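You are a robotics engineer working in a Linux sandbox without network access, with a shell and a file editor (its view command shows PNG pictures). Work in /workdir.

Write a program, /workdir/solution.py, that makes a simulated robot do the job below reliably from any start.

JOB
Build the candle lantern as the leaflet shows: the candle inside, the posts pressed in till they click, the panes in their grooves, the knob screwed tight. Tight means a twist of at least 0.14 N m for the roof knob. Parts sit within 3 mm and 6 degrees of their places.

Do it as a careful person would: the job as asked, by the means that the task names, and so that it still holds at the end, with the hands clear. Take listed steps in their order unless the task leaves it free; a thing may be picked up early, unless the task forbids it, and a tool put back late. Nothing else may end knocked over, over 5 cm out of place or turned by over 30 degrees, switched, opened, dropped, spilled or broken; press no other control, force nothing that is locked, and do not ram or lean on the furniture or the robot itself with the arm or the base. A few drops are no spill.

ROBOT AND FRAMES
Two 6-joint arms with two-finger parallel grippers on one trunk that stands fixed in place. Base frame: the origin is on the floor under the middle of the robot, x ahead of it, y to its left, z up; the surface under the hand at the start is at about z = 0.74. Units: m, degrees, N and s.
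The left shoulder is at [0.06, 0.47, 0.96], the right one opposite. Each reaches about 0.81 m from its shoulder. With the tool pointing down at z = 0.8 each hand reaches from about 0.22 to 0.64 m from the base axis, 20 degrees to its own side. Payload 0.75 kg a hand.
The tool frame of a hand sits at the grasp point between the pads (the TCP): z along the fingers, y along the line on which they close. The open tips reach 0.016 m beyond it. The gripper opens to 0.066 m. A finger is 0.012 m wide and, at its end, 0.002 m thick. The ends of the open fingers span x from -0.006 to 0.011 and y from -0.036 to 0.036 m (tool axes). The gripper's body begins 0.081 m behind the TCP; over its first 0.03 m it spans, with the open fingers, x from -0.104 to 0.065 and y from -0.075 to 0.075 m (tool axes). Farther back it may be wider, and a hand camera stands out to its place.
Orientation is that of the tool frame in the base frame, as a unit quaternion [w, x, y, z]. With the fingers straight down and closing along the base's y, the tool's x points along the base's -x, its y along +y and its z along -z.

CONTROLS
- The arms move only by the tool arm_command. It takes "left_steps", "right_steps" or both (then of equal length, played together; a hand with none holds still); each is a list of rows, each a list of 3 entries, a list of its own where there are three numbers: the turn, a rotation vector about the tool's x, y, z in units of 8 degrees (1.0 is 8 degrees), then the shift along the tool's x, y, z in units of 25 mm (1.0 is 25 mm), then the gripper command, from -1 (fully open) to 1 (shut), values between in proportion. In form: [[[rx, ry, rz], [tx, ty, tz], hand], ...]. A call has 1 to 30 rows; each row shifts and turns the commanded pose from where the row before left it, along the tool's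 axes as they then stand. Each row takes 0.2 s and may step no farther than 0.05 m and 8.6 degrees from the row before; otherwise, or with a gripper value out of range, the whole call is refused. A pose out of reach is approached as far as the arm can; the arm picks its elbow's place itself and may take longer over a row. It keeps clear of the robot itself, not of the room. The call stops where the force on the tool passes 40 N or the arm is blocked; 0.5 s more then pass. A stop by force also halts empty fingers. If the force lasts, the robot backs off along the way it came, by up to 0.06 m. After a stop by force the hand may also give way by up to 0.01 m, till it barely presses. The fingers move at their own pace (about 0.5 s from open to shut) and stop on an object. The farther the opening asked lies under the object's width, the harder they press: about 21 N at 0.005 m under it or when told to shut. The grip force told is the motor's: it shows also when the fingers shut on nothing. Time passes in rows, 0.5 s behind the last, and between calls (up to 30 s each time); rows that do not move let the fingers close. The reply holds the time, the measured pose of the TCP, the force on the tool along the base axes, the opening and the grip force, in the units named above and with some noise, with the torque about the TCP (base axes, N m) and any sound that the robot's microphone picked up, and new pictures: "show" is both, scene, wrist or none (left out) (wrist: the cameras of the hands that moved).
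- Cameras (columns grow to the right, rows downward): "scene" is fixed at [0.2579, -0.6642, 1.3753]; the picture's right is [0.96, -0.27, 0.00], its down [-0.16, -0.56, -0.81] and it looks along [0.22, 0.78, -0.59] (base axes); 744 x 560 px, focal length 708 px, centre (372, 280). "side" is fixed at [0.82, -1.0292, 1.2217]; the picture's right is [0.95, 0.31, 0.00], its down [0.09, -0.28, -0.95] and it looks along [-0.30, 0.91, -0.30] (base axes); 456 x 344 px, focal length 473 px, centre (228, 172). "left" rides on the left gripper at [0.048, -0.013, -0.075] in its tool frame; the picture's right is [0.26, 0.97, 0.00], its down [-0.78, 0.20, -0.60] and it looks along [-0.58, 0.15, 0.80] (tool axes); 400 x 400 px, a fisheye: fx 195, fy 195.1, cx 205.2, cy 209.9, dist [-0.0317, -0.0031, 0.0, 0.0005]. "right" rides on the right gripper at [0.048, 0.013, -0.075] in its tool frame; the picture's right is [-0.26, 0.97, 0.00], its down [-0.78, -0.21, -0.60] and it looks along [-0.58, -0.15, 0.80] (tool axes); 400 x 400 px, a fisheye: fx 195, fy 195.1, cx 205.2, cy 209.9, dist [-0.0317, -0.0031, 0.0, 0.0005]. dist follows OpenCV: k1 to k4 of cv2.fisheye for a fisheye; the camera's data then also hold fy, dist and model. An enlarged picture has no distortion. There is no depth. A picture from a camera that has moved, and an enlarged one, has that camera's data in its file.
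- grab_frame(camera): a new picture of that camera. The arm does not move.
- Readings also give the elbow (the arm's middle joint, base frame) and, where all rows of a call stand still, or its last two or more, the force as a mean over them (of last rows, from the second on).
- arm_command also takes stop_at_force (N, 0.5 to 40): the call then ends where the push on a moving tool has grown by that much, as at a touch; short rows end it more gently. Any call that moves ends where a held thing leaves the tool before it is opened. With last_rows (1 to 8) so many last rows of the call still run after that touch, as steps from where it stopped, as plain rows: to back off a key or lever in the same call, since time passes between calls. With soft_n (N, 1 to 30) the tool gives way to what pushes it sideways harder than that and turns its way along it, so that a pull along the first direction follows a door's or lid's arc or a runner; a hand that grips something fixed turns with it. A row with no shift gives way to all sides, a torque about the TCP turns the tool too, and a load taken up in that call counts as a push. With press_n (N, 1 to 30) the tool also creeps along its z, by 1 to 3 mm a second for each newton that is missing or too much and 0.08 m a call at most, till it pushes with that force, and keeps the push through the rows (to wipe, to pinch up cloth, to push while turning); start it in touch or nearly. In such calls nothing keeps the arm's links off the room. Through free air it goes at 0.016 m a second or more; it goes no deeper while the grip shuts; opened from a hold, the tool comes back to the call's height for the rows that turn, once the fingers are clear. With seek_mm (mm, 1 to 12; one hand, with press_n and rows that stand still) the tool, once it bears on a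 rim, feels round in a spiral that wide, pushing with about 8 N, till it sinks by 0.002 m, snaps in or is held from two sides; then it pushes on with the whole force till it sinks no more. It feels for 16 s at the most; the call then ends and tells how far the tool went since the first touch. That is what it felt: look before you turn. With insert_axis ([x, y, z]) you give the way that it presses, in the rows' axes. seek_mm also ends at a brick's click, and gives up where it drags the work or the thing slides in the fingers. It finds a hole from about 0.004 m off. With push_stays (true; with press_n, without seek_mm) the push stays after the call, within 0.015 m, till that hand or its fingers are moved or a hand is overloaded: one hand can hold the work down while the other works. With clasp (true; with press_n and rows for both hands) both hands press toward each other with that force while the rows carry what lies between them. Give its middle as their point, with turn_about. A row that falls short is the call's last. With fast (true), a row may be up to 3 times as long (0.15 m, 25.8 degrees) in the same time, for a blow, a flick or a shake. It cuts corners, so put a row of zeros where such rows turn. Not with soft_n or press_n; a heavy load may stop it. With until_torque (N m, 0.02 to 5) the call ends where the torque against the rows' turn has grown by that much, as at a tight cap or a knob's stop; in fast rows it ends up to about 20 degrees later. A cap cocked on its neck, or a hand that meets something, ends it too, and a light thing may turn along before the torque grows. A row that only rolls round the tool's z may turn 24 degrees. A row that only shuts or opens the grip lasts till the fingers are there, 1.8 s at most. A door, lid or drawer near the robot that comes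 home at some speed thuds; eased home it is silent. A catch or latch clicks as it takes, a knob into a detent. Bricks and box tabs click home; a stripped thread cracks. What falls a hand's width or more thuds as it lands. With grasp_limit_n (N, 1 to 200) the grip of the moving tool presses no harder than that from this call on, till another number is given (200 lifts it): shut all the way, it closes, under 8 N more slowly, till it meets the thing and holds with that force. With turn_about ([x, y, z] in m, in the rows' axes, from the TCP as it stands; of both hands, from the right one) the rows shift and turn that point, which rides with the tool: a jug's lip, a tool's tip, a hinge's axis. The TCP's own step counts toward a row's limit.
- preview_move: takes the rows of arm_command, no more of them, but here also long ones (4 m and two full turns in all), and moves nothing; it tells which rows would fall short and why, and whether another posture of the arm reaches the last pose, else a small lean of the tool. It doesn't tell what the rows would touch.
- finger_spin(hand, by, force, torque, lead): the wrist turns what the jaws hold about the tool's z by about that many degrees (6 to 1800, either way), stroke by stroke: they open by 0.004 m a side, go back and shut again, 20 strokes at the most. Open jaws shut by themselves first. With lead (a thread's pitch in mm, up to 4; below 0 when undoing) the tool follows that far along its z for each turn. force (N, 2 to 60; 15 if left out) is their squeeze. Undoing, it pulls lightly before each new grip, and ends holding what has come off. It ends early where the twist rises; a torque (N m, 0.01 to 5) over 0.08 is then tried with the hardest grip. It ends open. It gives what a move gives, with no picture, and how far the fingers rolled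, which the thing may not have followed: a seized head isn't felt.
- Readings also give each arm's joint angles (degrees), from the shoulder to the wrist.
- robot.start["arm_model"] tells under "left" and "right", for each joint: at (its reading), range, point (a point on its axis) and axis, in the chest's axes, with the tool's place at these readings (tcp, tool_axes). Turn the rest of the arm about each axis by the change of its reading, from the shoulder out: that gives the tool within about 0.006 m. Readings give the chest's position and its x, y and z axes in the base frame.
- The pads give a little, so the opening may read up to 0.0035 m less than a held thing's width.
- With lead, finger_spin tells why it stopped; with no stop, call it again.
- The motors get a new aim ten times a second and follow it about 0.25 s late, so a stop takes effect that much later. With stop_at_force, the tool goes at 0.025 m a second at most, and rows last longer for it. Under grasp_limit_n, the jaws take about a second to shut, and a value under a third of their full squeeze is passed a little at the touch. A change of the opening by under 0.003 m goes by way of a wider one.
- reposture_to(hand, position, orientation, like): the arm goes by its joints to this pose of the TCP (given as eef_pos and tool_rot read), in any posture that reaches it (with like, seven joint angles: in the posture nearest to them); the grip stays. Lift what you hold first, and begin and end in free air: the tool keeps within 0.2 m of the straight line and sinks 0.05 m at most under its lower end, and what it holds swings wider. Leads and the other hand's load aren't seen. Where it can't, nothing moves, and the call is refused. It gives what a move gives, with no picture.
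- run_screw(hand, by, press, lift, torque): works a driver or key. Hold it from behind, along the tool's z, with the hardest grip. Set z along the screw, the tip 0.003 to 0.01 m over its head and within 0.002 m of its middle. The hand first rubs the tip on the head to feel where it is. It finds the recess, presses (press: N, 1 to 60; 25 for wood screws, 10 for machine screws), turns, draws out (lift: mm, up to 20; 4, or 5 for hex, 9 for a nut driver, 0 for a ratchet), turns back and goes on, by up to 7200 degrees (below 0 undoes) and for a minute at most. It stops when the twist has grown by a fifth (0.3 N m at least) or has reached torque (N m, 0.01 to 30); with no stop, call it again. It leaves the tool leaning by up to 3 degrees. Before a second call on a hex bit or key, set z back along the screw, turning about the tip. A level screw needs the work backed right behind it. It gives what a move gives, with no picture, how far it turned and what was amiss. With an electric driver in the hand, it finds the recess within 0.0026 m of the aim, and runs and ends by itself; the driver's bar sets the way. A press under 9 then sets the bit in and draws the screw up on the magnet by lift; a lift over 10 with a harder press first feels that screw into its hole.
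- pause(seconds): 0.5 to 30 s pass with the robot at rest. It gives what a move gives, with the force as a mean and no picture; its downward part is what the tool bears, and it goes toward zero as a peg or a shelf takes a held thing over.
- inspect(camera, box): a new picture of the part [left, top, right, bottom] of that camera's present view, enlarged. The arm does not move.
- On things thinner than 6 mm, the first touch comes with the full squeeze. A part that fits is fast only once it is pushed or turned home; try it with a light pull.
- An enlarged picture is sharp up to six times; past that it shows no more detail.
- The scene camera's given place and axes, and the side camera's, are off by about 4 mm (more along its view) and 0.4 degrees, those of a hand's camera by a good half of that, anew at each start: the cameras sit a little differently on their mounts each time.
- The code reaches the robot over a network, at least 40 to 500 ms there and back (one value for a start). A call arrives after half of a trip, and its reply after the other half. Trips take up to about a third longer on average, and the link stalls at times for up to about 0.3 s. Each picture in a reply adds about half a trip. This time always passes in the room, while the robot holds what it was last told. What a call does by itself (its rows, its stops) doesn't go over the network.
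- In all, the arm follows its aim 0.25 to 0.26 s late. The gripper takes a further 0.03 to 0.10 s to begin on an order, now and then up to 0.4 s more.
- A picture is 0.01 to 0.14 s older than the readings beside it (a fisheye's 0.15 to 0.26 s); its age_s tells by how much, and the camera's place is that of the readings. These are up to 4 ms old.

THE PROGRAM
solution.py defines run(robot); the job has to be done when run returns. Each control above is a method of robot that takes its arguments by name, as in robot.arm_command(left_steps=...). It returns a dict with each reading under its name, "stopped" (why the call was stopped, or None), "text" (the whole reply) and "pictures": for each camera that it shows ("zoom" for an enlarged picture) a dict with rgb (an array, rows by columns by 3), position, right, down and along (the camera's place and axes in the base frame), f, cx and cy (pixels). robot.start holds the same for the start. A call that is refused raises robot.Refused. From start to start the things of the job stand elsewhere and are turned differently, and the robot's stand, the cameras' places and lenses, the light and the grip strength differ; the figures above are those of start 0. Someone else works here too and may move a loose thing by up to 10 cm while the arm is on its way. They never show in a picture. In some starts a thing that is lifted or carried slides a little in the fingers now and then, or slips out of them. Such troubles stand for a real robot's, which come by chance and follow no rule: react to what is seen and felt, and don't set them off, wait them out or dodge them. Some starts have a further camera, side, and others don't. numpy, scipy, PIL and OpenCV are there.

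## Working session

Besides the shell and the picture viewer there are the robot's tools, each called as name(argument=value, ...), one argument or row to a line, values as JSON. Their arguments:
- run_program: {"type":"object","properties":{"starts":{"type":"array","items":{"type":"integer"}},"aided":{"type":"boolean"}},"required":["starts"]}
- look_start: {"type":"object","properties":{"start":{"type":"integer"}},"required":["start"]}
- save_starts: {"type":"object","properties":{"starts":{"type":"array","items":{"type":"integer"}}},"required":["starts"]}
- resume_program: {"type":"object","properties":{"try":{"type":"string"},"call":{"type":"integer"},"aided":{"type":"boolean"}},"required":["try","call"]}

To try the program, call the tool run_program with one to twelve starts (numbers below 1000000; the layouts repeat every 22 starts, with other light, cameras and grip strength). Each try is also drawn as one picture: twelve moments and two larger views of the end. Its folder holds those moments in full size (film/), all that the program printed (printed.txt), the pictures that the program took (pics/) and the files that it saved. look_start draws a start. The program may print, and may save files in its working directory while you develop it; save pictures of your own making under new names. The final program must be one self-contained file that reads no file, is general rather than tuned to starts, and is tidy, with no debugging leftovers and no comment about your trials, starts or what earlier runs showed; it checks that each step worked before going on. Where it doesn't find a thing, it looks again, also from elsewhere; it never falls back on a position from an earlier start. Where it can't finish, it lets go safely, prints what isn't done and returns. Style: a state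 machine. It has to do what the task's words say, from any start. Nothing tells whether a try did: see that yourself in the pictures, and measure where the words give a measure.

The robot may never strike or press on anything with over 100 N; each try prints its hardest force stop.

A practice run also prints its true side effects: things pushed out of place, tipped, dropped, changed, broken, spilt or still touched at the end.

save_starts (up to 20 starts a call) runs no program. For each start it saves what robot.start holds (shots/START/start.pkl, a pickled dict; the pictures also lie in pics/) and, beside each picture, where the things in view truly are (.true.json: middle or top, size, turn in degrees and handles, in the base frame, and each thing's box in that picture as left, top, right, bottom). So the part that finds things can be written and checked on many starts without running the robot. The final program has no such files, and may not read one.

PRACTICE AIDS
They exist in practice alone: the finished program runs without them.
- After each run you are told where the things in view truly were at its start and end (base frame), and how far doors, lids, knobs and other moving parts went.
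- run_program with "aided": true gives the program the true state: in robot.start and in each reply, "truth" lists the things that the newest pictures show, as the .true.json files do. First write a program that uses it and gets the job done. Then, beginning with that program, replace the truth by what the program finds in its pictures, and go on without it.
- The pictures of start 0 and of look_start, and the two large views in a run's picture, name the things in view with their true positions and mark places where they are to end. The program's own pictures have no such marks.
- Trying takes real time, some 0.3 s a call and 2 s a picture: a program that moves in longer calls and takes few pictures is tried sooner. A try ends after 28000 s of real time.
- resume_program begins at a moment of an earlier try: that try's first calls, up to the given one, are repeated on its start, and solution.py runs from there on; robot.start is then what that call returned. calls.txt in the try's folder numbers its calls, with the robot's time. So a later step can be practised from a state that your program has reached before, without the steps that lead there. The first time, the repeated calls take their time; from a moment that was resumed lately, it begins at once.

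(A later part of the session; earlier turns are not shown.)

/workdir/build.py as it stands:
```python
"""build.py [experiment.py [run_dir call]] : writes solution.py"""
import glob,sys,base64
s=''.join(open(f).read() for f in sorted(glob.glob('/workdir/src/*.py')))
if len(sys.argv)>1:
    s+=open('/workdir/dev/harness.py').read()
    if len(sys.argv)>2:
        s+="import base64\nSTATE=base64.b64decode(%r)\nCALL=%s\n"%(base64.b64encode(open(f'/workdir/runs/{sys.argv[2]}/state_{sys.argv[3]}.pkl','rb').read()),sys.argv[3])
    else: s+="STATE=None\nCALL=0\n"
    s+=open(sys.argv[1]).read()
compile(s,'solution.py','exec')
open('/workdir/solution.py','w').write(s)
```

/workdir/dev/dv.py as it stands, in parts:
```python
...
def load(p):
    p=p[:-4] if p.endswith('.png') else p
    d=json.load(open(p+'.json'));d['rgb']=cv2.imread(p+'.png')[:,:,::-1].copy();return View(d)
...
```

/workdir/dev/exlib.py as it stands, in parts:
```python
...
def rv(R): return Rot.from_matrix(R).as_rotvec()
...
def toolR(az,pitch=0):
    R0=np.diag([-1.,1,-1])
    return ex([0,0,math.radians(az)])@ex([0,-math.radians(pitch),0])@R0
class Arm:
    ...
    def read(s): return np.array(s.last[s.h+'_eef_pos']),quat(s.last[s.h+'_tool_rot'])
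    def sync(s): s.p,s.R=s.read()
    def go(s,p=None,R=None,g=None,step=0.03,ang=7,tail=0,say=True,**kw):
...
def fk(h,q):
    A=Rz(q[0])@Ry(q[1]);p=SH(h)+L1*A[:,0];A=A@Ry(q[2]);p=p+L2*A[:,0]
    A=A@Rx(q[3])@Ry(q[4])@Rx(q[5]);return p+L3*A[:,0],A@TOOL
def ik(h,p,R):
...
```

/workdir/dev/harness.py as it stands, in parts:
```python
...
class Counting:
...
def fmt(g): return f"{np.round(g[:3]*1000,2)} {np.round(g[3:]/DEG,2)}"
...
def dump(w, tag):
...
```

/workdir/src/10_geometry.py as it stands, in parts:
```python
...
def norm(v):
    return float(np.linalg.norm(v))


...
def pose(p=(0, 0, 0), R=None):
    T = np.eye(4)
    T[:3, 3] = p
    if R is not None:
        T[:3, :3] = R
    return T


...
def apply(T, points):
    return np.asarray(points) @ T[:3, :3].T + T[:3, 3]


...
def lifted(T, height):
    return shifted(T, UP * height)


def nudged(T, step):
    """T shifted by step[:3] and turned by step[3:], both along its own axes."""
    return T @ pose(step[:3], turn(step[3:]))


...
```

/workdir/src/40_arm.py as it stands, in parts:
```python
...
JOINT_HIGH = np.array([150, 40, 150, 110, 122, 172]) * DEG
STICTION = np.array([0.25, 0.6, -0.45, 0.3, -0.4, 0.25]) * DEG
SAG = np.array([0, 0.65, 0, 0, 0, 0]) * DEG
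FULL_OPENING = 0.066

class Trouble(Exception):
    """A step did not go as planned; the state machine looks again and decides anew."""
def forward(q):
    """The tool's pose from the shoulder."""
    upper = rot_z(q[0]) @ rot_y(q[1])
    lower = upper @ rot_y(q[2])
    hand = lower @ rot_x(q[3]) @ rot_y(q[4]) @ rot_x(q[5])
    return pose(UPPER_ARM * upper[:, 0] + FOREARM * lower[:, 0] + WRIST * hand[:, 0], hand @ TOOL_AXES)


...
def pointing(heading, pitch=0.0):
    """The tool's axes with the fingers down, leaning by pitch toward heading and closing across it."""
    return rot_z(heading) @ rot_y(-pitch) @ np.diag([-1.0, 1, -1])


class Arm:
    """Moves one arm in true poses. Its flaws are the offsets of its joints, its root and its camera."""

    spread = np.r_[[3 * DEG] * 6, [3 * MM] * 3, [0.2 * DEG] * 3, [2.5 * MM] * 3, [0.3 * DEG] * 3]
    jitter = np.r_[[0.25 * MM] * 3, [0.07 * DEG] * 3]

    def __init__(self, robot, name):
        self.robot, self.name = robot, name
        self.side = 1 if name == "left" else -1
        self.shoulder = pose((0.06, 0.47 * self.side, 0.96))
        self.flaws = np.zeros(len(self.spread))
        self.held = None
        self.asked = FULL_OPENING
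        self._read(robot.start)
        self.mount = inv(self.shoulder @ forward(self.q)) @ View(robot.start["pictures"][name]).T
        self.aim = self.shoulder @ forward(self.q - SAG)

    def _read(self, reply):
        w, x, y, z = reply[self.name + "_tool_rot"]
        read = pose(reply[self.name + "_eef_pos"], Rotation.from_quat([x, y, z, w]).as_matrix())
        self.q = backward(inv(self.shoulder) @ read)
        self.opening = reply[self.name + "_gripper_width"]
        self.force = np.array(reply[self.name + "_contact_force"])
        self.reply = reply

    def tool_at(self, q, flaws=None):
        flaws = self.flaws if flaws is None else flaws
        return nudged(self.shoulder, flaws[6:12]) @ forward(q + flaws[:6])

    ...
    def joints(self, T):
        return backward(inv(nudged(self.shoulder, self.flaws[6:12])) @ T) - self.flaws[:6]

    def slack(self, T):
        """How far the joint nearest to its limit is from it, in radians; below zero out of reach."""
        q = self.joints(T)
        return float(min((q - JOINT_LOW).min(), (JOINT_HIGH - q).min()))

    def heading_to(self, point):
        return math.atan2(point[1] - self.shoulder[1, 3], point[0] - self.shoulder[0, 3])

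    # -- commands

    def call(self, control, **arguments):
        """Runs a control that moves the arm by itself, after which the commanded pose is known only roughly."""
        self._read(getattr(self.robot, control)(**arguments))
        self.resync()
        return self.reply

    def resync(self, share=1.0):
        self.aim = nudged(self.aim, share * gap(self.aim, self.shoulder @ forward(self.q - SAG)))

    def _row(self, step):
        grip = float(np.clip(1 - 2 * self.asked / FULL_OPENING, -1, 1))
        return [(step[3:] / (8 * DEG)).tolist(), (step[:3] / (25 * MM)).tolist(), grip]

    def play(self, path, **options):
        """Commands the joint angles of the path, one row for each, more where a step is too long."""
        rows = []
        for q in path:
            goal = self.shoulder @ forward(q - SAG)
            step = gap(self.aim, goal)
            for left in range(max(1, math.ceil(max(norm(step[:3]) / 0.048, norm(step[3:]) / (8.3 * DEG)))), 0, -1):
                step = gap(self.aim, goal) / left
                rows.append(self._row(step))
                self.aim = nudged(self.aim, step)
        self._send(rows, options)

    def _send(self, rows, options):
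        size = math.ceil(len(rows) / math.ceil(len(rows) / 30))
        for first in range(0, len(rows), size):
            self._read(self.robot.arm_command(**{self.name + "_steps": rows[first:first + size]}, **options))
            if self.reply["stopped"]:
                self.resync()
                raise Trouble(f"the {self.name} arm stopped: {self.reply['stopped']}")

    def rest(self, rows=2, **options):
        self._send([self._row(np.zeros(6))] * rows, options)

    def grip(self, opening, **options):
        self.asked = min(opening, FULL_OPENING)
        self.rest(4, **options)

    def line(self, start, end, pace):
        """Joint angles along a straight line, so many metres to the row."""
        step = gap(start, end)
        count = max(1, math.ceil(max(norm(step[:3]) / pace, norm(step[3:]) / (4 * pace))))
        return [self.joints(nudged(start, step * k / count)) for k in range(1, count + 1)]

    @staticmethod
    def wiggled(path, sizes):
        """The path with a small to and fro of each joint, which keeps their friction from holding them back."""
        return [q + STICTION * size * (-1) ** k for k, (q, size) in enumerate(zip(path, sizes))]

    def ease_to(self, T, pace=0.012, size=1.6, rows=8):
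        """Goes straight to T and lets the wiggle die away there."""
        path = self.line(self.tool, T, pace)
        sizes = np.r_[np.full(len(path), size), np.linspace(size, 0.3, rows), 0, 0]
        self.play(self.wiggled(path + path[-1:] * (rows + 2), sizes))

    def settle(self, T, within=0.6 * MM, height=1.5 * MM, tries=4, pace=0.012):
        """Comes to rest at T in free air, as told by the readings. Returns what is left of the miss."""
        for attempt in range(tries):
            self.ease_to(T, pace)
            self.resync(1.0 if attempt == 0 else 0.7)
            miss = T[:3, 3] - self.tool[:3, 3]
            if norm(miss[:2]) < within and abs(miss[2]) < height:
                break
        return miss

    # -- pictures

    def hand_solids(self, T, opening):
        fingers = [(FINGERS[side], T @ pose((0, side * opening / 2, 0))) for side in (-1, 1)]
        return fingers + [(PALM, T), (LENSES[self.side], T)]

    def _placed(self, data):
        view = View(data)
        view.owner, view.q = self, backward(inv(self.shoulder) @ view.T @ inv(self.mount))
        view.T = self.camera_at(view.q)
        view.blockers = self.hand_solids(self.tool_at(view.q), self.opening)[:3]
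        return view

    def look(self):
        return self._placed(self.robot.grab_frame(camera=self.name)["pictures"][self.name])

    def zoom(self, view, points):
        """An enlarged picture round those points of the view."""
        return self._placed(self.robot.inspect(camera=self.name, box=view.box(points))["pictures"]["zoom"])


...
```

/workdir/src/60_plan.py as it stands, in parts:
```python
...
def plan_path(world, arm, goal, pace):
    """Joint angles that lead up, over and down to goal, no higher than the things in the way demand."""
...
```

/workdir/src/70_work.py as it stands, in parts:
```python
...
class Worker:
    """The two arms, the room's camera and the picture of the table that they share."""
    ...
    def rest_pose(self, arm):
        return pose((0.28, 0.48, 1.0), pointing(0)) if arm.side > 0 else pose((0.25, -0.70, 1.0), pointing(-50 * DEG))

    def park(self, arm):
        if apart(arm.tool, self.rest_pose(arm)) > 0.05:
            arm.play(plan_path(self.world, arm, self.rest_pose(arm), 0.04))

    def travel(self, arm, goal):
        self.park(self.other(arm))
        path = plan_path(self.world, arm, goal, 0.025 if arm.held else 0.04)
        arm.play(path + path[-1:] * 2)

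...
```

View /workdir/tmp/a.png

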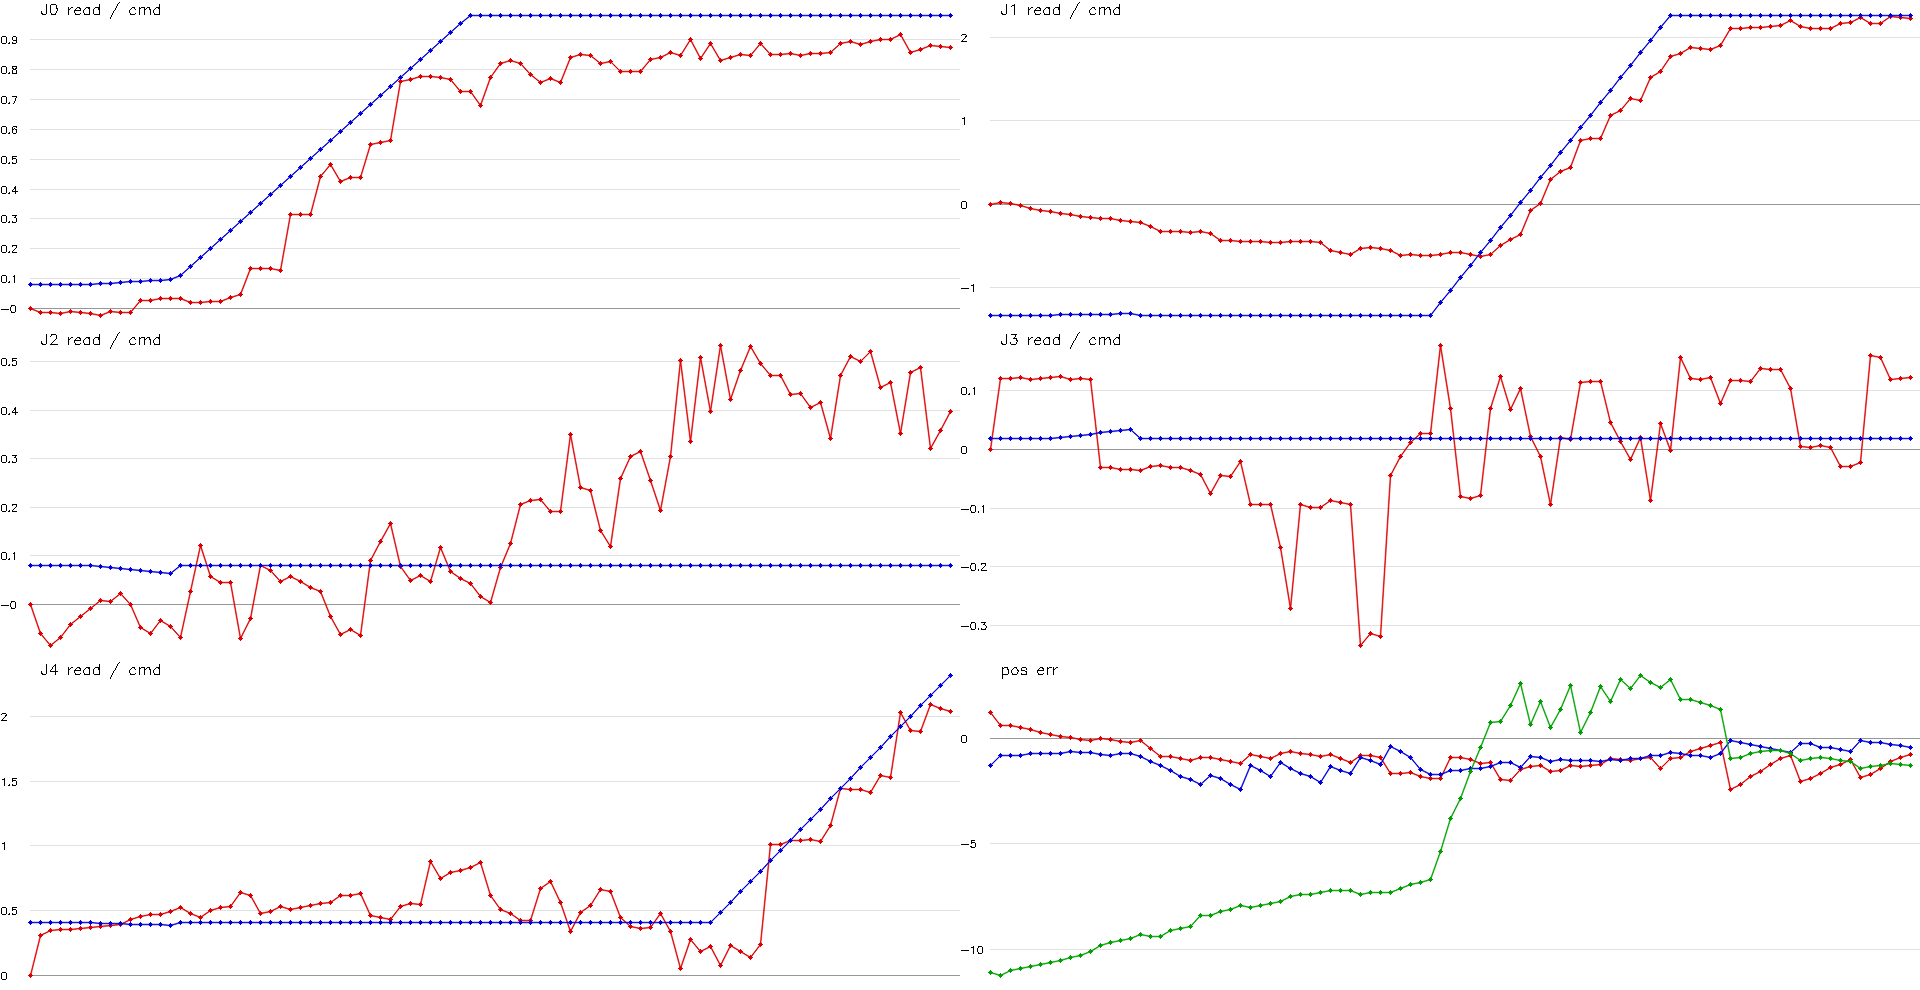

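```bash
cd /workdir && cat > dev/e9.py <<'EOF'
def run(robot):
    A=Arm(robot,'left');log=[];A.g=1
    def play(qs,tag):
        rows=[]
        for q in qs:
            p,R=fk(A.h,q);rows.append([list(np.degrees(rv(A.R.T@R))/8),list(A.R.T@(p-A.p)/0.025),1]);A.p,A.R=p,R
        A.last=r=robot.arm_command(left_steps=rows+[[[0,0,0],[0,0,0],1]]*3);pm,Rm=A.read()
        log.append((tag,A.h,qs[-1].copy(),ik(A.h,pm,Rm),r[A.h+'_contact_force'],r[A.h+'_torque'],r['t']));return r
    for x,az,pitch in ((0.60,0,0),(0.62,0,30),(0.55,70,30),(0.45,-70,35)):
        p=np.array([x,0.43,0.80]);R=toolR(az,pitch);A.go(p+[0,0,.06],R,say=False);A.go(p,R,say=False)
        for z in np.arange(0.775,0.715,-0.005):
            r=play([ik('left',np.array([x,0.43,z]),R)],(x,az,pitch))
            if r['stopped']: A.sync();break
            if np.linalg.norm(r['left_contact_force'])>26: break
        A.go(p+[0,0,.06],R,say=False)
    pickle.dump(log,open('log.pkl','wb'))
EOF
cat dev/exlib.py dev/e9.py > solution.py
cat > dev/a11.py <<'EOF'
exec(open('dev/exlib.py').read())
import sys
np.set_printoptions(precision=2)
log=pickle.load(open(sys.argv[1]+'/log.pkl','rb'));h='left';t0=None
for l in log:
    p,R=fk(h,l[3]);J=np.array([np.r_[(fk(h,l[3]+d)[0]-p),rv(fk(h,l[3]+d)[1]@R.T)]/1e-6 for d in np.eye(6)*1e-6])
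    if l[0]!=t0: t0=l[0];print(t0,'lever',J[:,2]);k=0
    k+=1
    if k>3: print(' err',np.round((p-fk(h,l[2])[0])*1000,1),'dq',np.degrees(l[3]-l[2]),'F',l[4],'tau',J@np.r_[l[4],l[5]])
EOF
```

```text
(no output)
```

run_program(
  starts=[2],
)

```text
start 2: the program ran to its end; ended at 67 s after 42 calls; force stops 0; side effects: none; picture: runs/015_start2/film.png
truly, at the start (base frame, m): lantern base middle [0.442, 0.034, 0.752], turned 68.0 degrees; candle socket middle [0.299, -0.071, 0.748], turned 113.0 degrees; red pillar candle middle [0.295, -0.246, 0.771], turned -87.0 degrees; amber glass pane middle [0.532, 0.209, 0.796], turned -76.0 degrees; amber glass pane middle [0.574, 0.219, 0.796], turned -76.0 degrees; amber glass pane middle [0.613, 0.228, 0.796], turned -76.0 degrees; amber glass pane middle [0.649, 0.237, 0.796], turned -76.0 degrees; top frame middle [0.464, -0.138, 0.746], turned -1.0 degrees; lantern roof middle [0.615, -0.168, 0.772], turned -163.0 degrees; lantern post middle [0.3, 0.224, 0.809], turned -65.0 degrees; lantern post middle [0.325, 0.17, 0.809], turned -65.0 degrees; lantern post middle [0.355, 0.249, 0.809], turned -65.0 degrees; lantern post middle [0.38, 0.195, 0.809], turned -65.0 degrees; roof knob middle [0.645, 0.033, 0.751], turned -47.0 degrees; post rack middle [0.34, 0.209, 0.75], turned -65.0 degrees; pane rack middle [0.592, 0.223, 0.752], turned -76.0 degrees
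truly, at the end (base frame, m): lantern base middle [0.442, 0.034, 0.752], turned 68.0 degrees; candle socket middle [0.299, -0.071, 0.748], turned 113.0 degrees; red pillar candle middle [0.295, -0.246, 0.771], turned -87.0 degrees; amber glass pane middle [0.532, 0.209, 0.796], turned -76.0 degrees; amber glass pane middle [0.574, 0.219, 0.796], turned -76.0 degrees; amber glass pane middle [0.613, 0.228, 0.796], turned -76.0 degrees; amber glass pane middle [0.649, 0.237, 0.796], turned -76.0 degrees; top frame middle [0.464, -0.138, 0.746], turned -1.0 degrees; lantern roof middle [0.615, -0.168, 0.772], turned -163.0 degrees; lantern post middle [0.3, 0.224, 0.809], turned -65.0 degrees; lantern post middle [0.325, 0.17, 0.809], turned -65.0 degrees; lantern post middle [0.355, 0.249, 0.809], turned -65.0 degrees; lantern post middle [0.38, 0.195, 0.809], turned -65.0 degrees; roof knob middle [0.645, 0.033, 0.751], turned -47.0 degrees; post rack middle [0.34, 0.209, 0.75], turned -65.0 degrees; pane rack middle [0.592, 0.223, 0.752], turned -76.0 degrees
```

```bash
cd /workdir && python3 dev/a11.py runs/015_start2
```

```text
(0.6, 0, 0) lever [ 0.   -0.54 -0.27 -0.   -0.    0.  ]
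 err [ 2.  -1.9  2.8] dq [-0.11 -0.03 -0.55 -0.24  0.33  0.23] F [0.6, 0.5, 3.4] tau [ 0.26 -1.71 -0.86  0.15  0.13  0.04]
 err [ 1.8 -1.8  3.6] dq [-0.09 -0.08 -0.61 -0.25  0.56  0.25] F [-0.2, 0.8, 3.5] tau [ 0.4  -1.59 -0.59  0.23  0.31  0.03]
 err [ 2.  -1.6  6.2] dq [-0.07 -0.41 -0.5  -0.24  0.66  0.26] F [-4.5, 0.2, 7.4] tau [-0.12 -2.82 -0.18  0.02  1.18  0.04]
 err [ 2.1 -1.6 10.9] dq [-0.08 -0.99 -0.32 -0.23  0.96  0.26] F [-10.9, 0.9, 15.7] tau [-0.02 -6.05 -0.27  0.04  2.42  0.05]
 err [ 2.4 -1.8 15.8] dq [-0.1  -1.48 -0.39 -0.23  1.51  0.24] F [-16.7, 1.1, 22.8] tau [-0.12 -8.7  -0.2   0.01  3.6   0.02]
(0.62, 0, 30) lever [ 0.   -0.56 -0.32  0.01 -0.1   0.  ]
 err [ 0.6 -0.1  2.8] dq [ 0.07 -0.25 -0.29 -1.1   0.7   0.85] F [-1.1, -0.3, 3.4] tau [-0.17 -1.42 -0.39 -0.08  0.11 -0.06]
 err [ 1.  -0.2  6.7] dq [ 0.02 -0.76 -0.15 -0.79  0.86  0.67] F [-9.4, 0.7, 12.3] tau [ 0.11 -4.61  0.13 -0.1   0.85 -0.1 ]
 err [ 2.  -0.2 11.5] dq [ 0.02 -1.31 -0.13 -0.92  1.13  0.82] F [-13.8, 1.9, 18.4] tau [ 0.62 -7.03  0.02 -0.01  1.17 -0.07]
 err [ 3.3 -0.5 16.3] dq [-0.02 -1.86  0.01 -0.74  1.09  0.64] F [-19.8, 1.7, 25.1] tau [ 0.26 -9.57  0.21 -0.05  1.54 -0.07]
(0.55, 70, 30) lever [ 0.   -0.48 -0.24  0.08  0.03  0.  ]
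 err [-0.7 -0.3  2.4] dq [ 0.09 -0.28 -0.22 -0.89  0.56  0.85] F [-4.5, 1.4, 4.3] tau [ 0.69 -0.91  0.99 -0.11  1.29 -0.05]
 err [-0.5 -0.2  2.6] dq [ 0.08 -0.29 -0.21 -0.8   0.55  0.69] F [-3.4, 0.9, 4.2] tau [ 0.46 -1.11  0.56 -0.01  1.04 -0.04]
 err [-0.4 -0.1  6.6] dq [ 0.06 -0.85  0.   -0.8   0.75  1.08] F [-9.8, 0.3, 11.9] tau [-0.22 -3.73  0.91 -0.15  2.    0.  ]
 err [-0.2 -0.1 11.3] dq [-0.05 -1.4   0.11 -0.64  1.23  1.45] F [-16.2, 1.4, 19.8] tau [-0.05 -6.24  1.51 -0.11  3.29  0.09]
 err [-0.  -0.1 16. ] dq [-0.16 -1.92  0.17 -0.54  1.79  1.64] F [-22.1, 2.4, 27.9] tau [ 0.21 -8.82  2.    0.02  4.73  0.14]
(0.45, -70, 35) lever [ 0.   -0.38 -0.18 -0.06  0.07  0.  ]
 err [ 0.5 -2.9  3.5] dq [-0.27 -0.38 -0.13  0.21  0.64 -0.42] F [-3.8, -1.1, 5.1] tau [-0.79 -1.01  0.93  0.17  1.22  0.08]
 err [-0.2 -2.9  3.3] dq [-0.27 -0.47  0.12 -0.02  0.43 -0.22] F [-3.4, -0.2, 3.8] tau [-0.42 -0.57  0.98  0.26  0.94  0.05]
 err [ 0.2 -2.9  7. ] dq [-0.22 -1.05  0.25  0.16  0.71 -0.53] F [-9.0, 0.7, 16.1] tau [-0.15 -4.21  1.12  0.29  1.9   0.02]
 err [ 0.3 -2.7 11.7] dq [ 0.01 -1.72  0.41  0.34  1.33 -0.8 ] F [-15.2, 3.3, 25.5] tau [ 0.55 -6.5   2.05  0.6   2.96  0.01]
```

```bash
cd /workdir && python3 - <<'EOF'
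p='/workdir/src/40_arm.py';s=open(p).read()
s=s.replace('''STICTION = np.array([0.25, 0.6, -0.45, 0.3, -0.4, 0.25]) * DEG
SAG = np.array([0, 0.65, 0, 0, 0, 0]) * DEG
''','''STIFFNESS = np.array([4.0, 5.0, 4.5, 2.0, 2.8, 1.0]) / DEG
''')
s=s.replace('''class Arm:
''','''def levers(q):
    """How the tool shifts and turns along its own axes for a turn of each joint."""
    here = forward(q)
    return np.stack([gap(here, forward(q + d)) for d in np.eye(6) * 1e-6], axis=1) / 1e-6


class Friction:
    """Learns where the joints come to rest: at their aim plus sag, short of it by drag in the way they came."""

    REVERSAL = np.array([0.08, 0.1, 0.15, 0.12, 0.15, 0.12]) * DEG
    DRIFT = np.r_[0.2, 0.4, 0.4, 0.4, 0.4, 0.4, 0.02, 0.08, 0.04, 0.02, 0.02, 0.02] * DEG
    SCATTER = np.r_[[0.5 * MM] * 3, [0.17 * DEG] * 3]

    def __init__(self):
        self.sag = np.array([0, 0.65, 0, 0, 0, 0]) * DEG
        self.drag = np.array([0.14, 0.78, 0.36, 0.2, 0.25, 0.15]) * DEG
        self.doubt = np.diag((2 * self.DRIFT) ** 2)

    def forget(self, share):
        self.doubt += np.diag(self.DRIFT ** 2) * min(share, 1.0)

    def learn(self, q, miss, ways):
        back = np.linalg.inv(levers(q))
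        noise = back @ np.diag(self.SCATTER ** 2) @ back.T + np.diag((0.4 * self.REVERSAL) ** 2)
        H = np.hstack([np.eye(6), -np.diag(ways)])
        gain = self.doubt @ H.T @ np.linalg.inv(H @ self.doubt @ H.T + noise)
        step = gain @ miss
        self.sag = self.sag + step[:6]
        self.drag = np.clip(self.drag + step[6:], 0, 1.5 * DEG)
        self.doubt = self.doubt - gain @ H @ self.doubt


class Arm:
''',1)
s=s.replace("        self.aim = self.shoulder @ forward(self.q - SAG)\n","        self.friction = Friction()\n        self.resync()\n")
i=s.index('    # -- commands');j=s.index('    # -- pictures')
s=s[:i]+'''    # -- commands

    def call(self, control, **arguments):
        """Runs a control that moves the arm by itself, after which the commanded pose is known only roughly."""
        self._read(getattr(self.robot, control)(**arguments))
        self.resync()
        return self.reply

    def resync(self):
        self.aim = self.shoulder @ forward(self.q - self.friction.sag)
        self.friction.forget(1.0)

    def _row(self, step):
        grip = float(np.clip(1 - 2 * self.asked / FULL_OPENING, -1, 1))
        return [(step[3:] / (8 * DEG)).tolist(), (step[:3] / (25 * MM)).tolist(), grip]

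    def _send(self, rows, options):
        size = math.ceil(len(rows) / math.ceil(len(rows) / 30))
        for first in range(0, len(rows), size):
            self._read(self.robot.arm_command(**{self.name + "_steps": rows[first:first + size]}, **options))
            if self.reply["stopped"]:
                self.aim = self.shoulder @ forward(self.q)
                raise Trouble(f"the {self.name} arm stopped: {self.reply['stopped']}")

    def _aim_at(self, path, options):
        """Aims at the joint angles of the path, one row for each, more where a step is too long."""
        rows = []
        for q in path:
            goal = self.shoulder @ forward(q - self.friction.sag)
            step = gap(self.aim, goal)
            for left in range(max(1, math.ceil(max(norm(step[:3]) / 0.048, norm(step[3:]) / (8.3 * DEG)))), 0, -1):
                step = gap(self.aim, goal) / left
                rows.append(self._row(step))
                self.aim = nudged(self.aim, step)
        self._send(rows, options)

    def follow(self, path, free=True, push=None, relax=True, **options):
        """Follows a path of joint angles, each aimed at beyond its friction.

        In free air the miss at its end teaches the friction. push: a force with which to lean on at the end.
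        """
        friction, ways, aims = self.friction, np.zeros(6), []
        for before, q in zip([self.q] + path, path):
            ways = np.clip(ways + (q - before) / friction.REVERSAL, -1, 1)
            aims.append(q + friction.drag * ways)
        friction.forget(0.004 + np.abs(path[-1] - self.q).max() / (40 * DEG))
        if push is None:
            aims += aims[-1:] * 2 + path[-1:] * relax
        else:
            bend = levers(path[-1])[:3].T @ self.tool_at(path[-1])[:3, :3].T @ push / STIFFNESS
            count = 2 + int(norm(push) / 2)
            aims += [aims[-1] + bend * min(1.0, k / count) for k in range(1, count + 3)]
        self._aim_at(aims, options)
        if free and push is None:
            friction.learn(self.q, self.q - path[-1], ways)

    def relax(self):
        """Stops pushing."""
        self._aim_at([self.q] * 2, {})

    def grip(self, opening, **options):
        self.asked = min(opening, FULL_OPENING)
        self._send([self._row(np.zeros(6))] * 3, options)

    def line(self, start, end, pace):
        """Joint angles along a straight line, so many metres to the row."""
        step = gap(start, end)
        count = max(1, math.ceil(max(norm(step[:3]) / pace, norm(step[3:]) / (4 * pace))))
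        return [self.joints(nudged(start, step * k / count)) for k in range(1, count + 1)]

    def glide(self, T, pace=0.01, **how):
        self.follow(self.line(self.tool, T, pace), **how)

    def settle(self, T, within, height, point=(0, 0, 0), tries=6):
        """Comes to rest at T in free air, with that point of the tool's frame so near to its place."""
        for attempt in range(tries + 1):
            miss = apply(T, point) - apply(self.tool, point)
            if (norm(miss[:2]) < within and abs(miss[2]) < height and norm(gap(self.tool, T)[3:]) < 0.8 * DEG
                    or attempt == tries):
                return miss
            self.glide(T, 0.008)

'''+s[j:]
open(p,'w').write(s)
p='/workdir/src/70_work.py';s=open(p).read()
s=s.replace("arm.play(plan_path(self.world, arm, self.rest_pose(arm), 0.04))","arm.follow(plan_path(self.world, arm, self.rest_pose(arm), 0.04))")
s=s.replace("""        path = plan_path(self.world, arm, goal, 0.025 if arm.held else 0.04)
        arm.play(path + path[-1:] * 2)""","""        arm.follow(plan_path(self.world, arm, goal, 0.025 if arm.held else 0.04))""")
open(p,'w').write(s)
EOF
cat > dev/x3.py <<'EOF'
def run(robot):
    rob = Counting(robot); w = Worker(rob); rng = np.random.default_rng(0)
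    for arm in w.arms:
      for relax, (x, y, hd, pitch) in zip((True, False, True), ((0.40, 0.03, -10, 20), (0.41, 0.04, -10, 20), (0.45, 0.10, 40, 25))):
        p = np.array([x, y*arm.side, 0.99]); T0 = pose(p, pointing(arm.heading_to(p) + hd*DEG*arm.side, pitch*DEG)); pt = T0[:3, :3].T @ (0, 0, -0.07)
        w.travel(arm, T0); print(arm.name, "relax", relax, "travel miss", fmt(gap(T0, arm.tool)))
        E = {k: [] for k in ("move", "fix", "fix2", "dip", "down")}
        for k in range(7):
            T = nudged(T0, np.r_[rng.uniform(-.004, .004, 3), rng.normal(0, .01, 3)])
            for key in ("move", "fix", "fix2"):
                arm.glide(T, 0.008, relax=relax); E[key].append(apply(arm.tool, pt) - apply(T, pt))
            q = arm.q + np.array([0, .6, 0, 0, 0, 0])*DEG; arm.follow([(arm.q+q)/2, q], relax=relax); E["dip"].append(apply(arm.tool, pt) - apply(arm.tool_at(q), pt))
            T = lifted(arm.tool, -0.012); arm.glide(T, 0.003, relax=relax); E["down"].append(apply(arm.tool, pt) - apply(T, pt))
        for k, e in E.items(): print("  %-5s" % k, "mean", (np.mean(e, 0)*1000).round(2), "sd", (np.std(e, 0)*1000).round(2), "lat", (np.linalg.norm(np.array(e)[:, :2], axis=1)*1000).round(1))
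        print("  sag", (arm.friction.sag/DEG).round(2), "drag", (arm.friction.drag/DEG).round(2))
EOF
python3 build.py dev/x3.py
```

```text
(no output)
```

run_program(
  starts=[2],
)

```text
start 2: the program ran to its end; ended at 382 s after 220 calls; force stops 0; side effects: none; picture: runs/016_start2/film.png
truly, at the start (base frame, m): lantern base middle [0.442, 0.034, 0.752], turned 68.0 degrees; candle socket middle [0.299, -0.071, 0.748], turned 113.0 degrees; red pillar candle middle [0.295, -0.246, 0.771], turned -87.0 degrees; amber glass pane middle [0.532, 0.209, 0.796], turned -76.0 degrees; amber glass pane middle [0.574, 0.219, 0.796], turned -76.0 degrees; amber glass pane middle [0.613, 0.228, 0.796], turned -76.0 degrees; amber glass pane middle [0.649, 0.237, 0.796], turned -76.0 degrees; top frame middle [0.464, -0.138, 0.746], turned -1.0 degrees; lantern roof middle [0.615, -0.168, 0.772], turned -163.0 degrees; lantern post middle [0.3, 0.224, 0.809], turned -65.0 degrees; lantern post middle [0.325, 0.17, 0.809], turned -65.0 degrees; lantern post middle [0.355, 0.249, 0.809], turned -65.0 degrees; lantern post middle [0.38, 0.195, 0.809], turned -65.0 degrees; roof knob middle [0.645, 0.033, 0.751], turned -47.0 degrees; post rack middle [0.34, 0.209, 0.75], turned -65.0 degrees; pane rack middle [0.592, 0.223, 0.752], turned -76.0 degrees
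truly, at the end (base frame, m): lantern base middle [0.442, 0.034, 0.752], turned 68.0 degrees; candle socket middle [0.299, -0.071, 0.748], turned 113.0 degrees; red pillar candle middle [0.295, -0.246, 0.771], turned -87.0 degrees; amber glass pane middle [0.532, 0.209, 0.796], turned -76.0 degrees; amber glass pane middle [0.574, 0.219, 0.796], turned -76.0 degrees; amber glass pane middle [0.613, 0.228, 0.796], turned -76.0 degrees; amber glass pane middle [0.649, 0.237, 0.796], turned -76.0 degrees; top frame middle [0.464, -0.138, 0.746], turned -1.0 degrees; lantern roof middle [0.615, -0.168, 0.772], turned -163.0 degrees; lantern post middle [0.3, 0.224, 0.809], turned -65.0 degrees; lantern post middle [0.325, 0.17, 0.809], turned -65.0 degrees; lantern post middle [0.355, 0.249, 0.809], turned -65.0 degrees; lantern post middle [0.38, 0.195, 0.809], turned -65.0 degrees; roof knob middle [0.645, 0.033, 0.751], turned -47.0 degrees; folded blue t-shirt middle [0.462, -0.395, 0.771], turned -89.0 degrees; folded blue t-shirt middle [0.472, -0.39, 0.75], turned -91.0 degrees
1.1 1.1 1. ]
  down  mean [ 0.25  0.15 -0.19] sd [0.6  0.64 1.38] lat [0.1 1.6 0.4 0.9 1.2 0.8 0.5]
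  sag [ 0.19  1.27  0.13  0.07 -0.01  0.16] drag [0.17 0.88 0.36 0.14 0.19 0.12]
left relax True travel miss [1.09 0.34 0.15] [ 0.16  0.04 -0.01]
  move  mean [-0.18 -0.43  0.33] sd [0.53 0.36 0.92] lat [1.1 0.7 0.4 1.3 0.7 0.2 0.4]
  fix   mean [-0.02 -0.1   0.54] sd [0.29 0.5  0.63] lat [0.7 0.3 0.9 0.2 0.3 0.9 0.2]
  fix2  mean [-0.07  0.11 -0.05] sd [0.45 0.53 0.94] lat [0.2 0.3 0.3 1.2 0.2 1.1 0.8]
  dip   mean [-0.14  0.07 -1.11] sd [0.41 0.36 0.78] lat [0.5 0.3 1.1 0.8 0.1 0.2 0.4]
  down  mean [0.45 0.11 0.54] sd [0.34 0.45 1.34] lat [0.9 0.8 1.  0.5 0.4 0.7 0.6]
  sag [ 0.2   1.23  0.01 -0.19  0.09  0.18] drag [0.15 0.82 0.34 0.11 0.16 0.12]
right relax True travel miss [-0.83  0.92  0.94] [ 0.28  0.54 -0.25]
  move  mean [ 0.55 -0.4   0.19] sd [0.9  0.68 1.43] lat [1.8 1.9 0.4 0.1 0.8 0.8 1.9]
  fix   mean [-0.09  0.11 -0.04] sd [0.54 0.71 0.97] lat [0.9 1.4 0.5 0.9 0.9 0.7 0.9]
  fix2  mean [0.12 0.08 0.26] sd [0.41 0.7  0.54] lat [0.7 1.2 1.1 0.8 0.5 0.3 0.8]
  dip   mean [-0.09  0.12  0.15] sd [0.58 0.38 1.69] lat [0.3 0.6 0.7 0.7 0.5 1.2 0.7]
  down  mean [-0.24 -0.23 -0.78] sd [0.51 0.53 1.5 ] lat [0.9 0.3 0.1 0.4 0.3 0.9 1.6]
  sag [-0.14  0.71  0.43  0.06 -0.12 -0.07] drag [0.12 0.81 0.31 0.2  0.19 0.14]
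right relax False travel miss [ 0.82 -1.55  0.76] [ 0.08 -0.14  0.05]
  move  mean [ 0.13 -0.58 -0.39] sd [0.44 0.7  0.84] lat [0.8 0.7 1.  0.5 0.4 0.5 2.1]
  fix   mean [-0.66  0.16 -0.09] sd [0.53 0.6  0.79] lat [1.2 1.5 0.7 1.4 0.5 0.8 0.9]
  fix2  mean [ 0.04 -0.11 -0.46] sd [0.49 0.38 0.61] lat [0.8 0.2 0.3 1.1 0.5 0.4 0.5]
  dip   mean [0.15 0.47 0.79] sd [0.47 0.2  0.76] lat [0.7 0.2 1.  0.3 0.5 0.7 1.1]
  down  mean [0.15 0.39 0.28] sd [0.4  0.42 0.43] lat [1.2 0.7 0.1 0.3 0.4 1.1 0.5]
  sag [-0.15  0.55  0.7   0.06 -0.49 -0.  ] drag [0.11 0.85 0.34 0.16 0.16 0.16]
right relax True travel miss [ 1.49 -0.71 -0.47] [-0.    0.04  0.21]
  move  mean [-0.08  0.01 -0.34] sd [0.62 0.53 0.78] lat [0.3 0.4 0.9 1.  0.7 1.2 0.8]
  fix   mean [-0.06  0.08  0.4 ] sd [0.41 0.4  1.29] lat [0.1 0.7 0.6 0.3 0.6 1.  0.2]
  fix2  mean [0.08 0.24 0.1 ] sd [0.53 0.29 0.37] lat [1.3 0.6 0.5 0.6 0.1 0.6 0.3]
  dip   mean [ 0.05 -0.43 -0.55] sd [0.49 0.57 1.25] lat [1.2 1.1 1.2 0.7 0.6 0.1 0.5]
  down  mean [0.53 0.57 0.4 ] sd [0.41 0.2  1.45] lat [0.6 1.  0.9 0.8 1.  0.9 1. ]
  sag [-0.14  0.79  0.34  0.14 -0.26  0.16] drag [0.15 0.77 0.4  0.14 0.14 0.13]
```

```bash
cd /workdir && ls runs && wc -l src/*.py && cat src/70_work.py
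```

```text
002_start0
003_start0
004_start0
005_start0
006_start0
006_start11
007_start1
007_start2
008_start1
009_start0
010_start2
011_start2
012_start2
013_start2
014_start2
015_start2
016_start2
  110 src/10_geometry.py
  268 src/20_shapes.py
  224 src/30_vision.py
  249 src/40_arm.py
  146 src/50_world.py
  135 src/60_plan.py
   96 src/70_work.py
 1228 total


# ---------------------------------------------------------------- handling

ON_TABLE = np.r_[0.01, 0.01, 0.3 * MM, 0.1 * DEG, 0.1 * DEG, 6 * DEG]
IN_HAND = np.r_[3 * MM, 0.8 * MM, 3 * MM, 1.5 * DEG, 6 * DEG, 1.5 * DEG]
SURVEY = ((0.40, 0.22, 0.99, 0, 25), (0.50, 0.16, 0.97, -35, 15), (0.36, 0.10, 1.00, 40, 30), (0.47, 0.02, 0.98, 5, 35),
          (0.33, 0.03, 0.98, -30, 15), (0.54, 0.24, 1.00, 30, 5), (0.42, 0.14, 1.02, -55, 25))


class Worker:
    """The two arms, the room's camera and the picture of the table that they share."""

    def __init__(self, robot):
        self.robot = robot
        self.arms = [Arm(robot, "left"), Arm(robot, "right")]
        self.scene = Watcher(robot, "scene")
        self.world = World()

    def other(self, arm):
        return self.arms[arm is self.arms[0]]

    def rest_pose(self, arm):
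        return pose((0.28, 0.48, 1.0), pointing(0)) if arm.side > 0 else pose((0.25, -0.70, 1.0), pointing(-50 * DEG))

    def park(self, arm):
        if apart(arm.tool, self.rest_pose(arm)) > 0.05:
            arm.follow(plan_path(self.world, arm, self.rest_pose(arm), 0.04))

    def travel(self, arm, goal):
        self.park(self.other(arm))
        arm.follow(plan_path(self.world, arm, goal, 0.025 if arm.held else 0.04))

    def survey_views(self, arm):
        views = []
        for x, y, z, heading, pitch in SURVEY:
            point = (x, y * arm.side, z)
            self.travel(arm, pose(point, pointing(arm.heading_to(point) + heading * DEG * arm.side, pitch * DEG)))
            views.append(arm.look())
        return views

    def track(self, views, thing):
        """Brings the place of a thing on the table, with all that rides on it, up to date."""
        root = thing.root
        group, others = self.world.group(root)
        fit = refine(views, group, root.T, ON_TABLE, others)
        if fit.support < 0.6:
            start, _ = sweep(views, group, root.T, 0.02, 0.001, np.arange(-9, 10, 3) * DEG, others)
            fit = max(fit, refine(views, group, start, ON_TABLE, others), key=lambda f: f.support)
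        if fit.support < 0.55 or fit.count < 15:
            raise Trouble(f"the {root.kind} is not where it was")
        root.put(upright(*fit.T[:2, 3], TABLE, yaw_of(fit.T)))
        return fit

    def check_hold(self, arm, views):
        """Brings the held part's place in the fingers up to date."""
        thing = arm.held
        fit = refine(views, [(thing.shape, thing.local)], arm.tool, IN_HAND, reaches=(10, 6, 4, 2.5, 2))
        thing.put(fit.T @ thing.local, arm)
        return fit

    def take(self, thing, carry):
        arm, grip = carry.arm, GRIPS[thing.kind]
        top = apply(thing.T, thing.shape.corners)[:, 2].max() + (0.009 if thing.kind in ("post", "roof") else 0)
        rise = max(0.04, top + 0.035 - (thing.T @ carry.grasp)[2, 3])
        arm.asked = grip.opening
        self.travel(arm, within_reach(arm, lifted(thing.T @ carry.grasp, rise)))
        self.track([arm.look()], thing)
        arm.settle(lifted(thing.T @ carry.grasp, rise - 0.012), within=2 * MM, height=3 * MM, tries=2)
        miss = arm.settle(thing.T @ carry.grasp, within=0.8 * MM, height=1.5 * MM, tries=3)
        print("take", thing.kind, arm.name, "miss", (miss * 1000).round(1))
        arm.grip(0.0)
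        print("  opening", arm.opening, arm.reply[arm.name + "_gripper_force"])
        if not -4.5 * MM < arm.opening - grip.width < 3 * MM:
            raise Trouble(f"the fingers missed the {thing.kind}")
        T = thing.T
        across = arm.tool[:3, 1] * (1, 1, 0)
        pinch = apply(T @ carry.grasp, (0, 0, 0))
        thing.put(shifted(T, across * (across @ (arm.tool[:3, 3] - pinch))), arm)
        arm.held = thing

    def raise_held(self, arm, height):
        start = arm.tool
        path = arm.line(start, within_reach(arm, lifted(start, height)), 0.005)
        arm.play(arm.wiggled(path, [1.3] * len(path)) + path[-1:] * 2)

    def let_go(self, arm, T, parent=None):
        thing = arm.held
        arm.grip(GRIPS[thing.kind].opening)
        thing.put(T, parent)
        arm.held = None
        top = apply(T, thing.shape.corners)[:, 2].max()
        start = arm.tool
        arm.resync()
        path = arm.line(start, within_reach(arm, lifted(start, max(0.03, top + 0.045 - start[2, 3]))), 0.01)
        arm.play(arm.wiggled(path, [1.3] * len(path)) + path[-1:] * 2)
```

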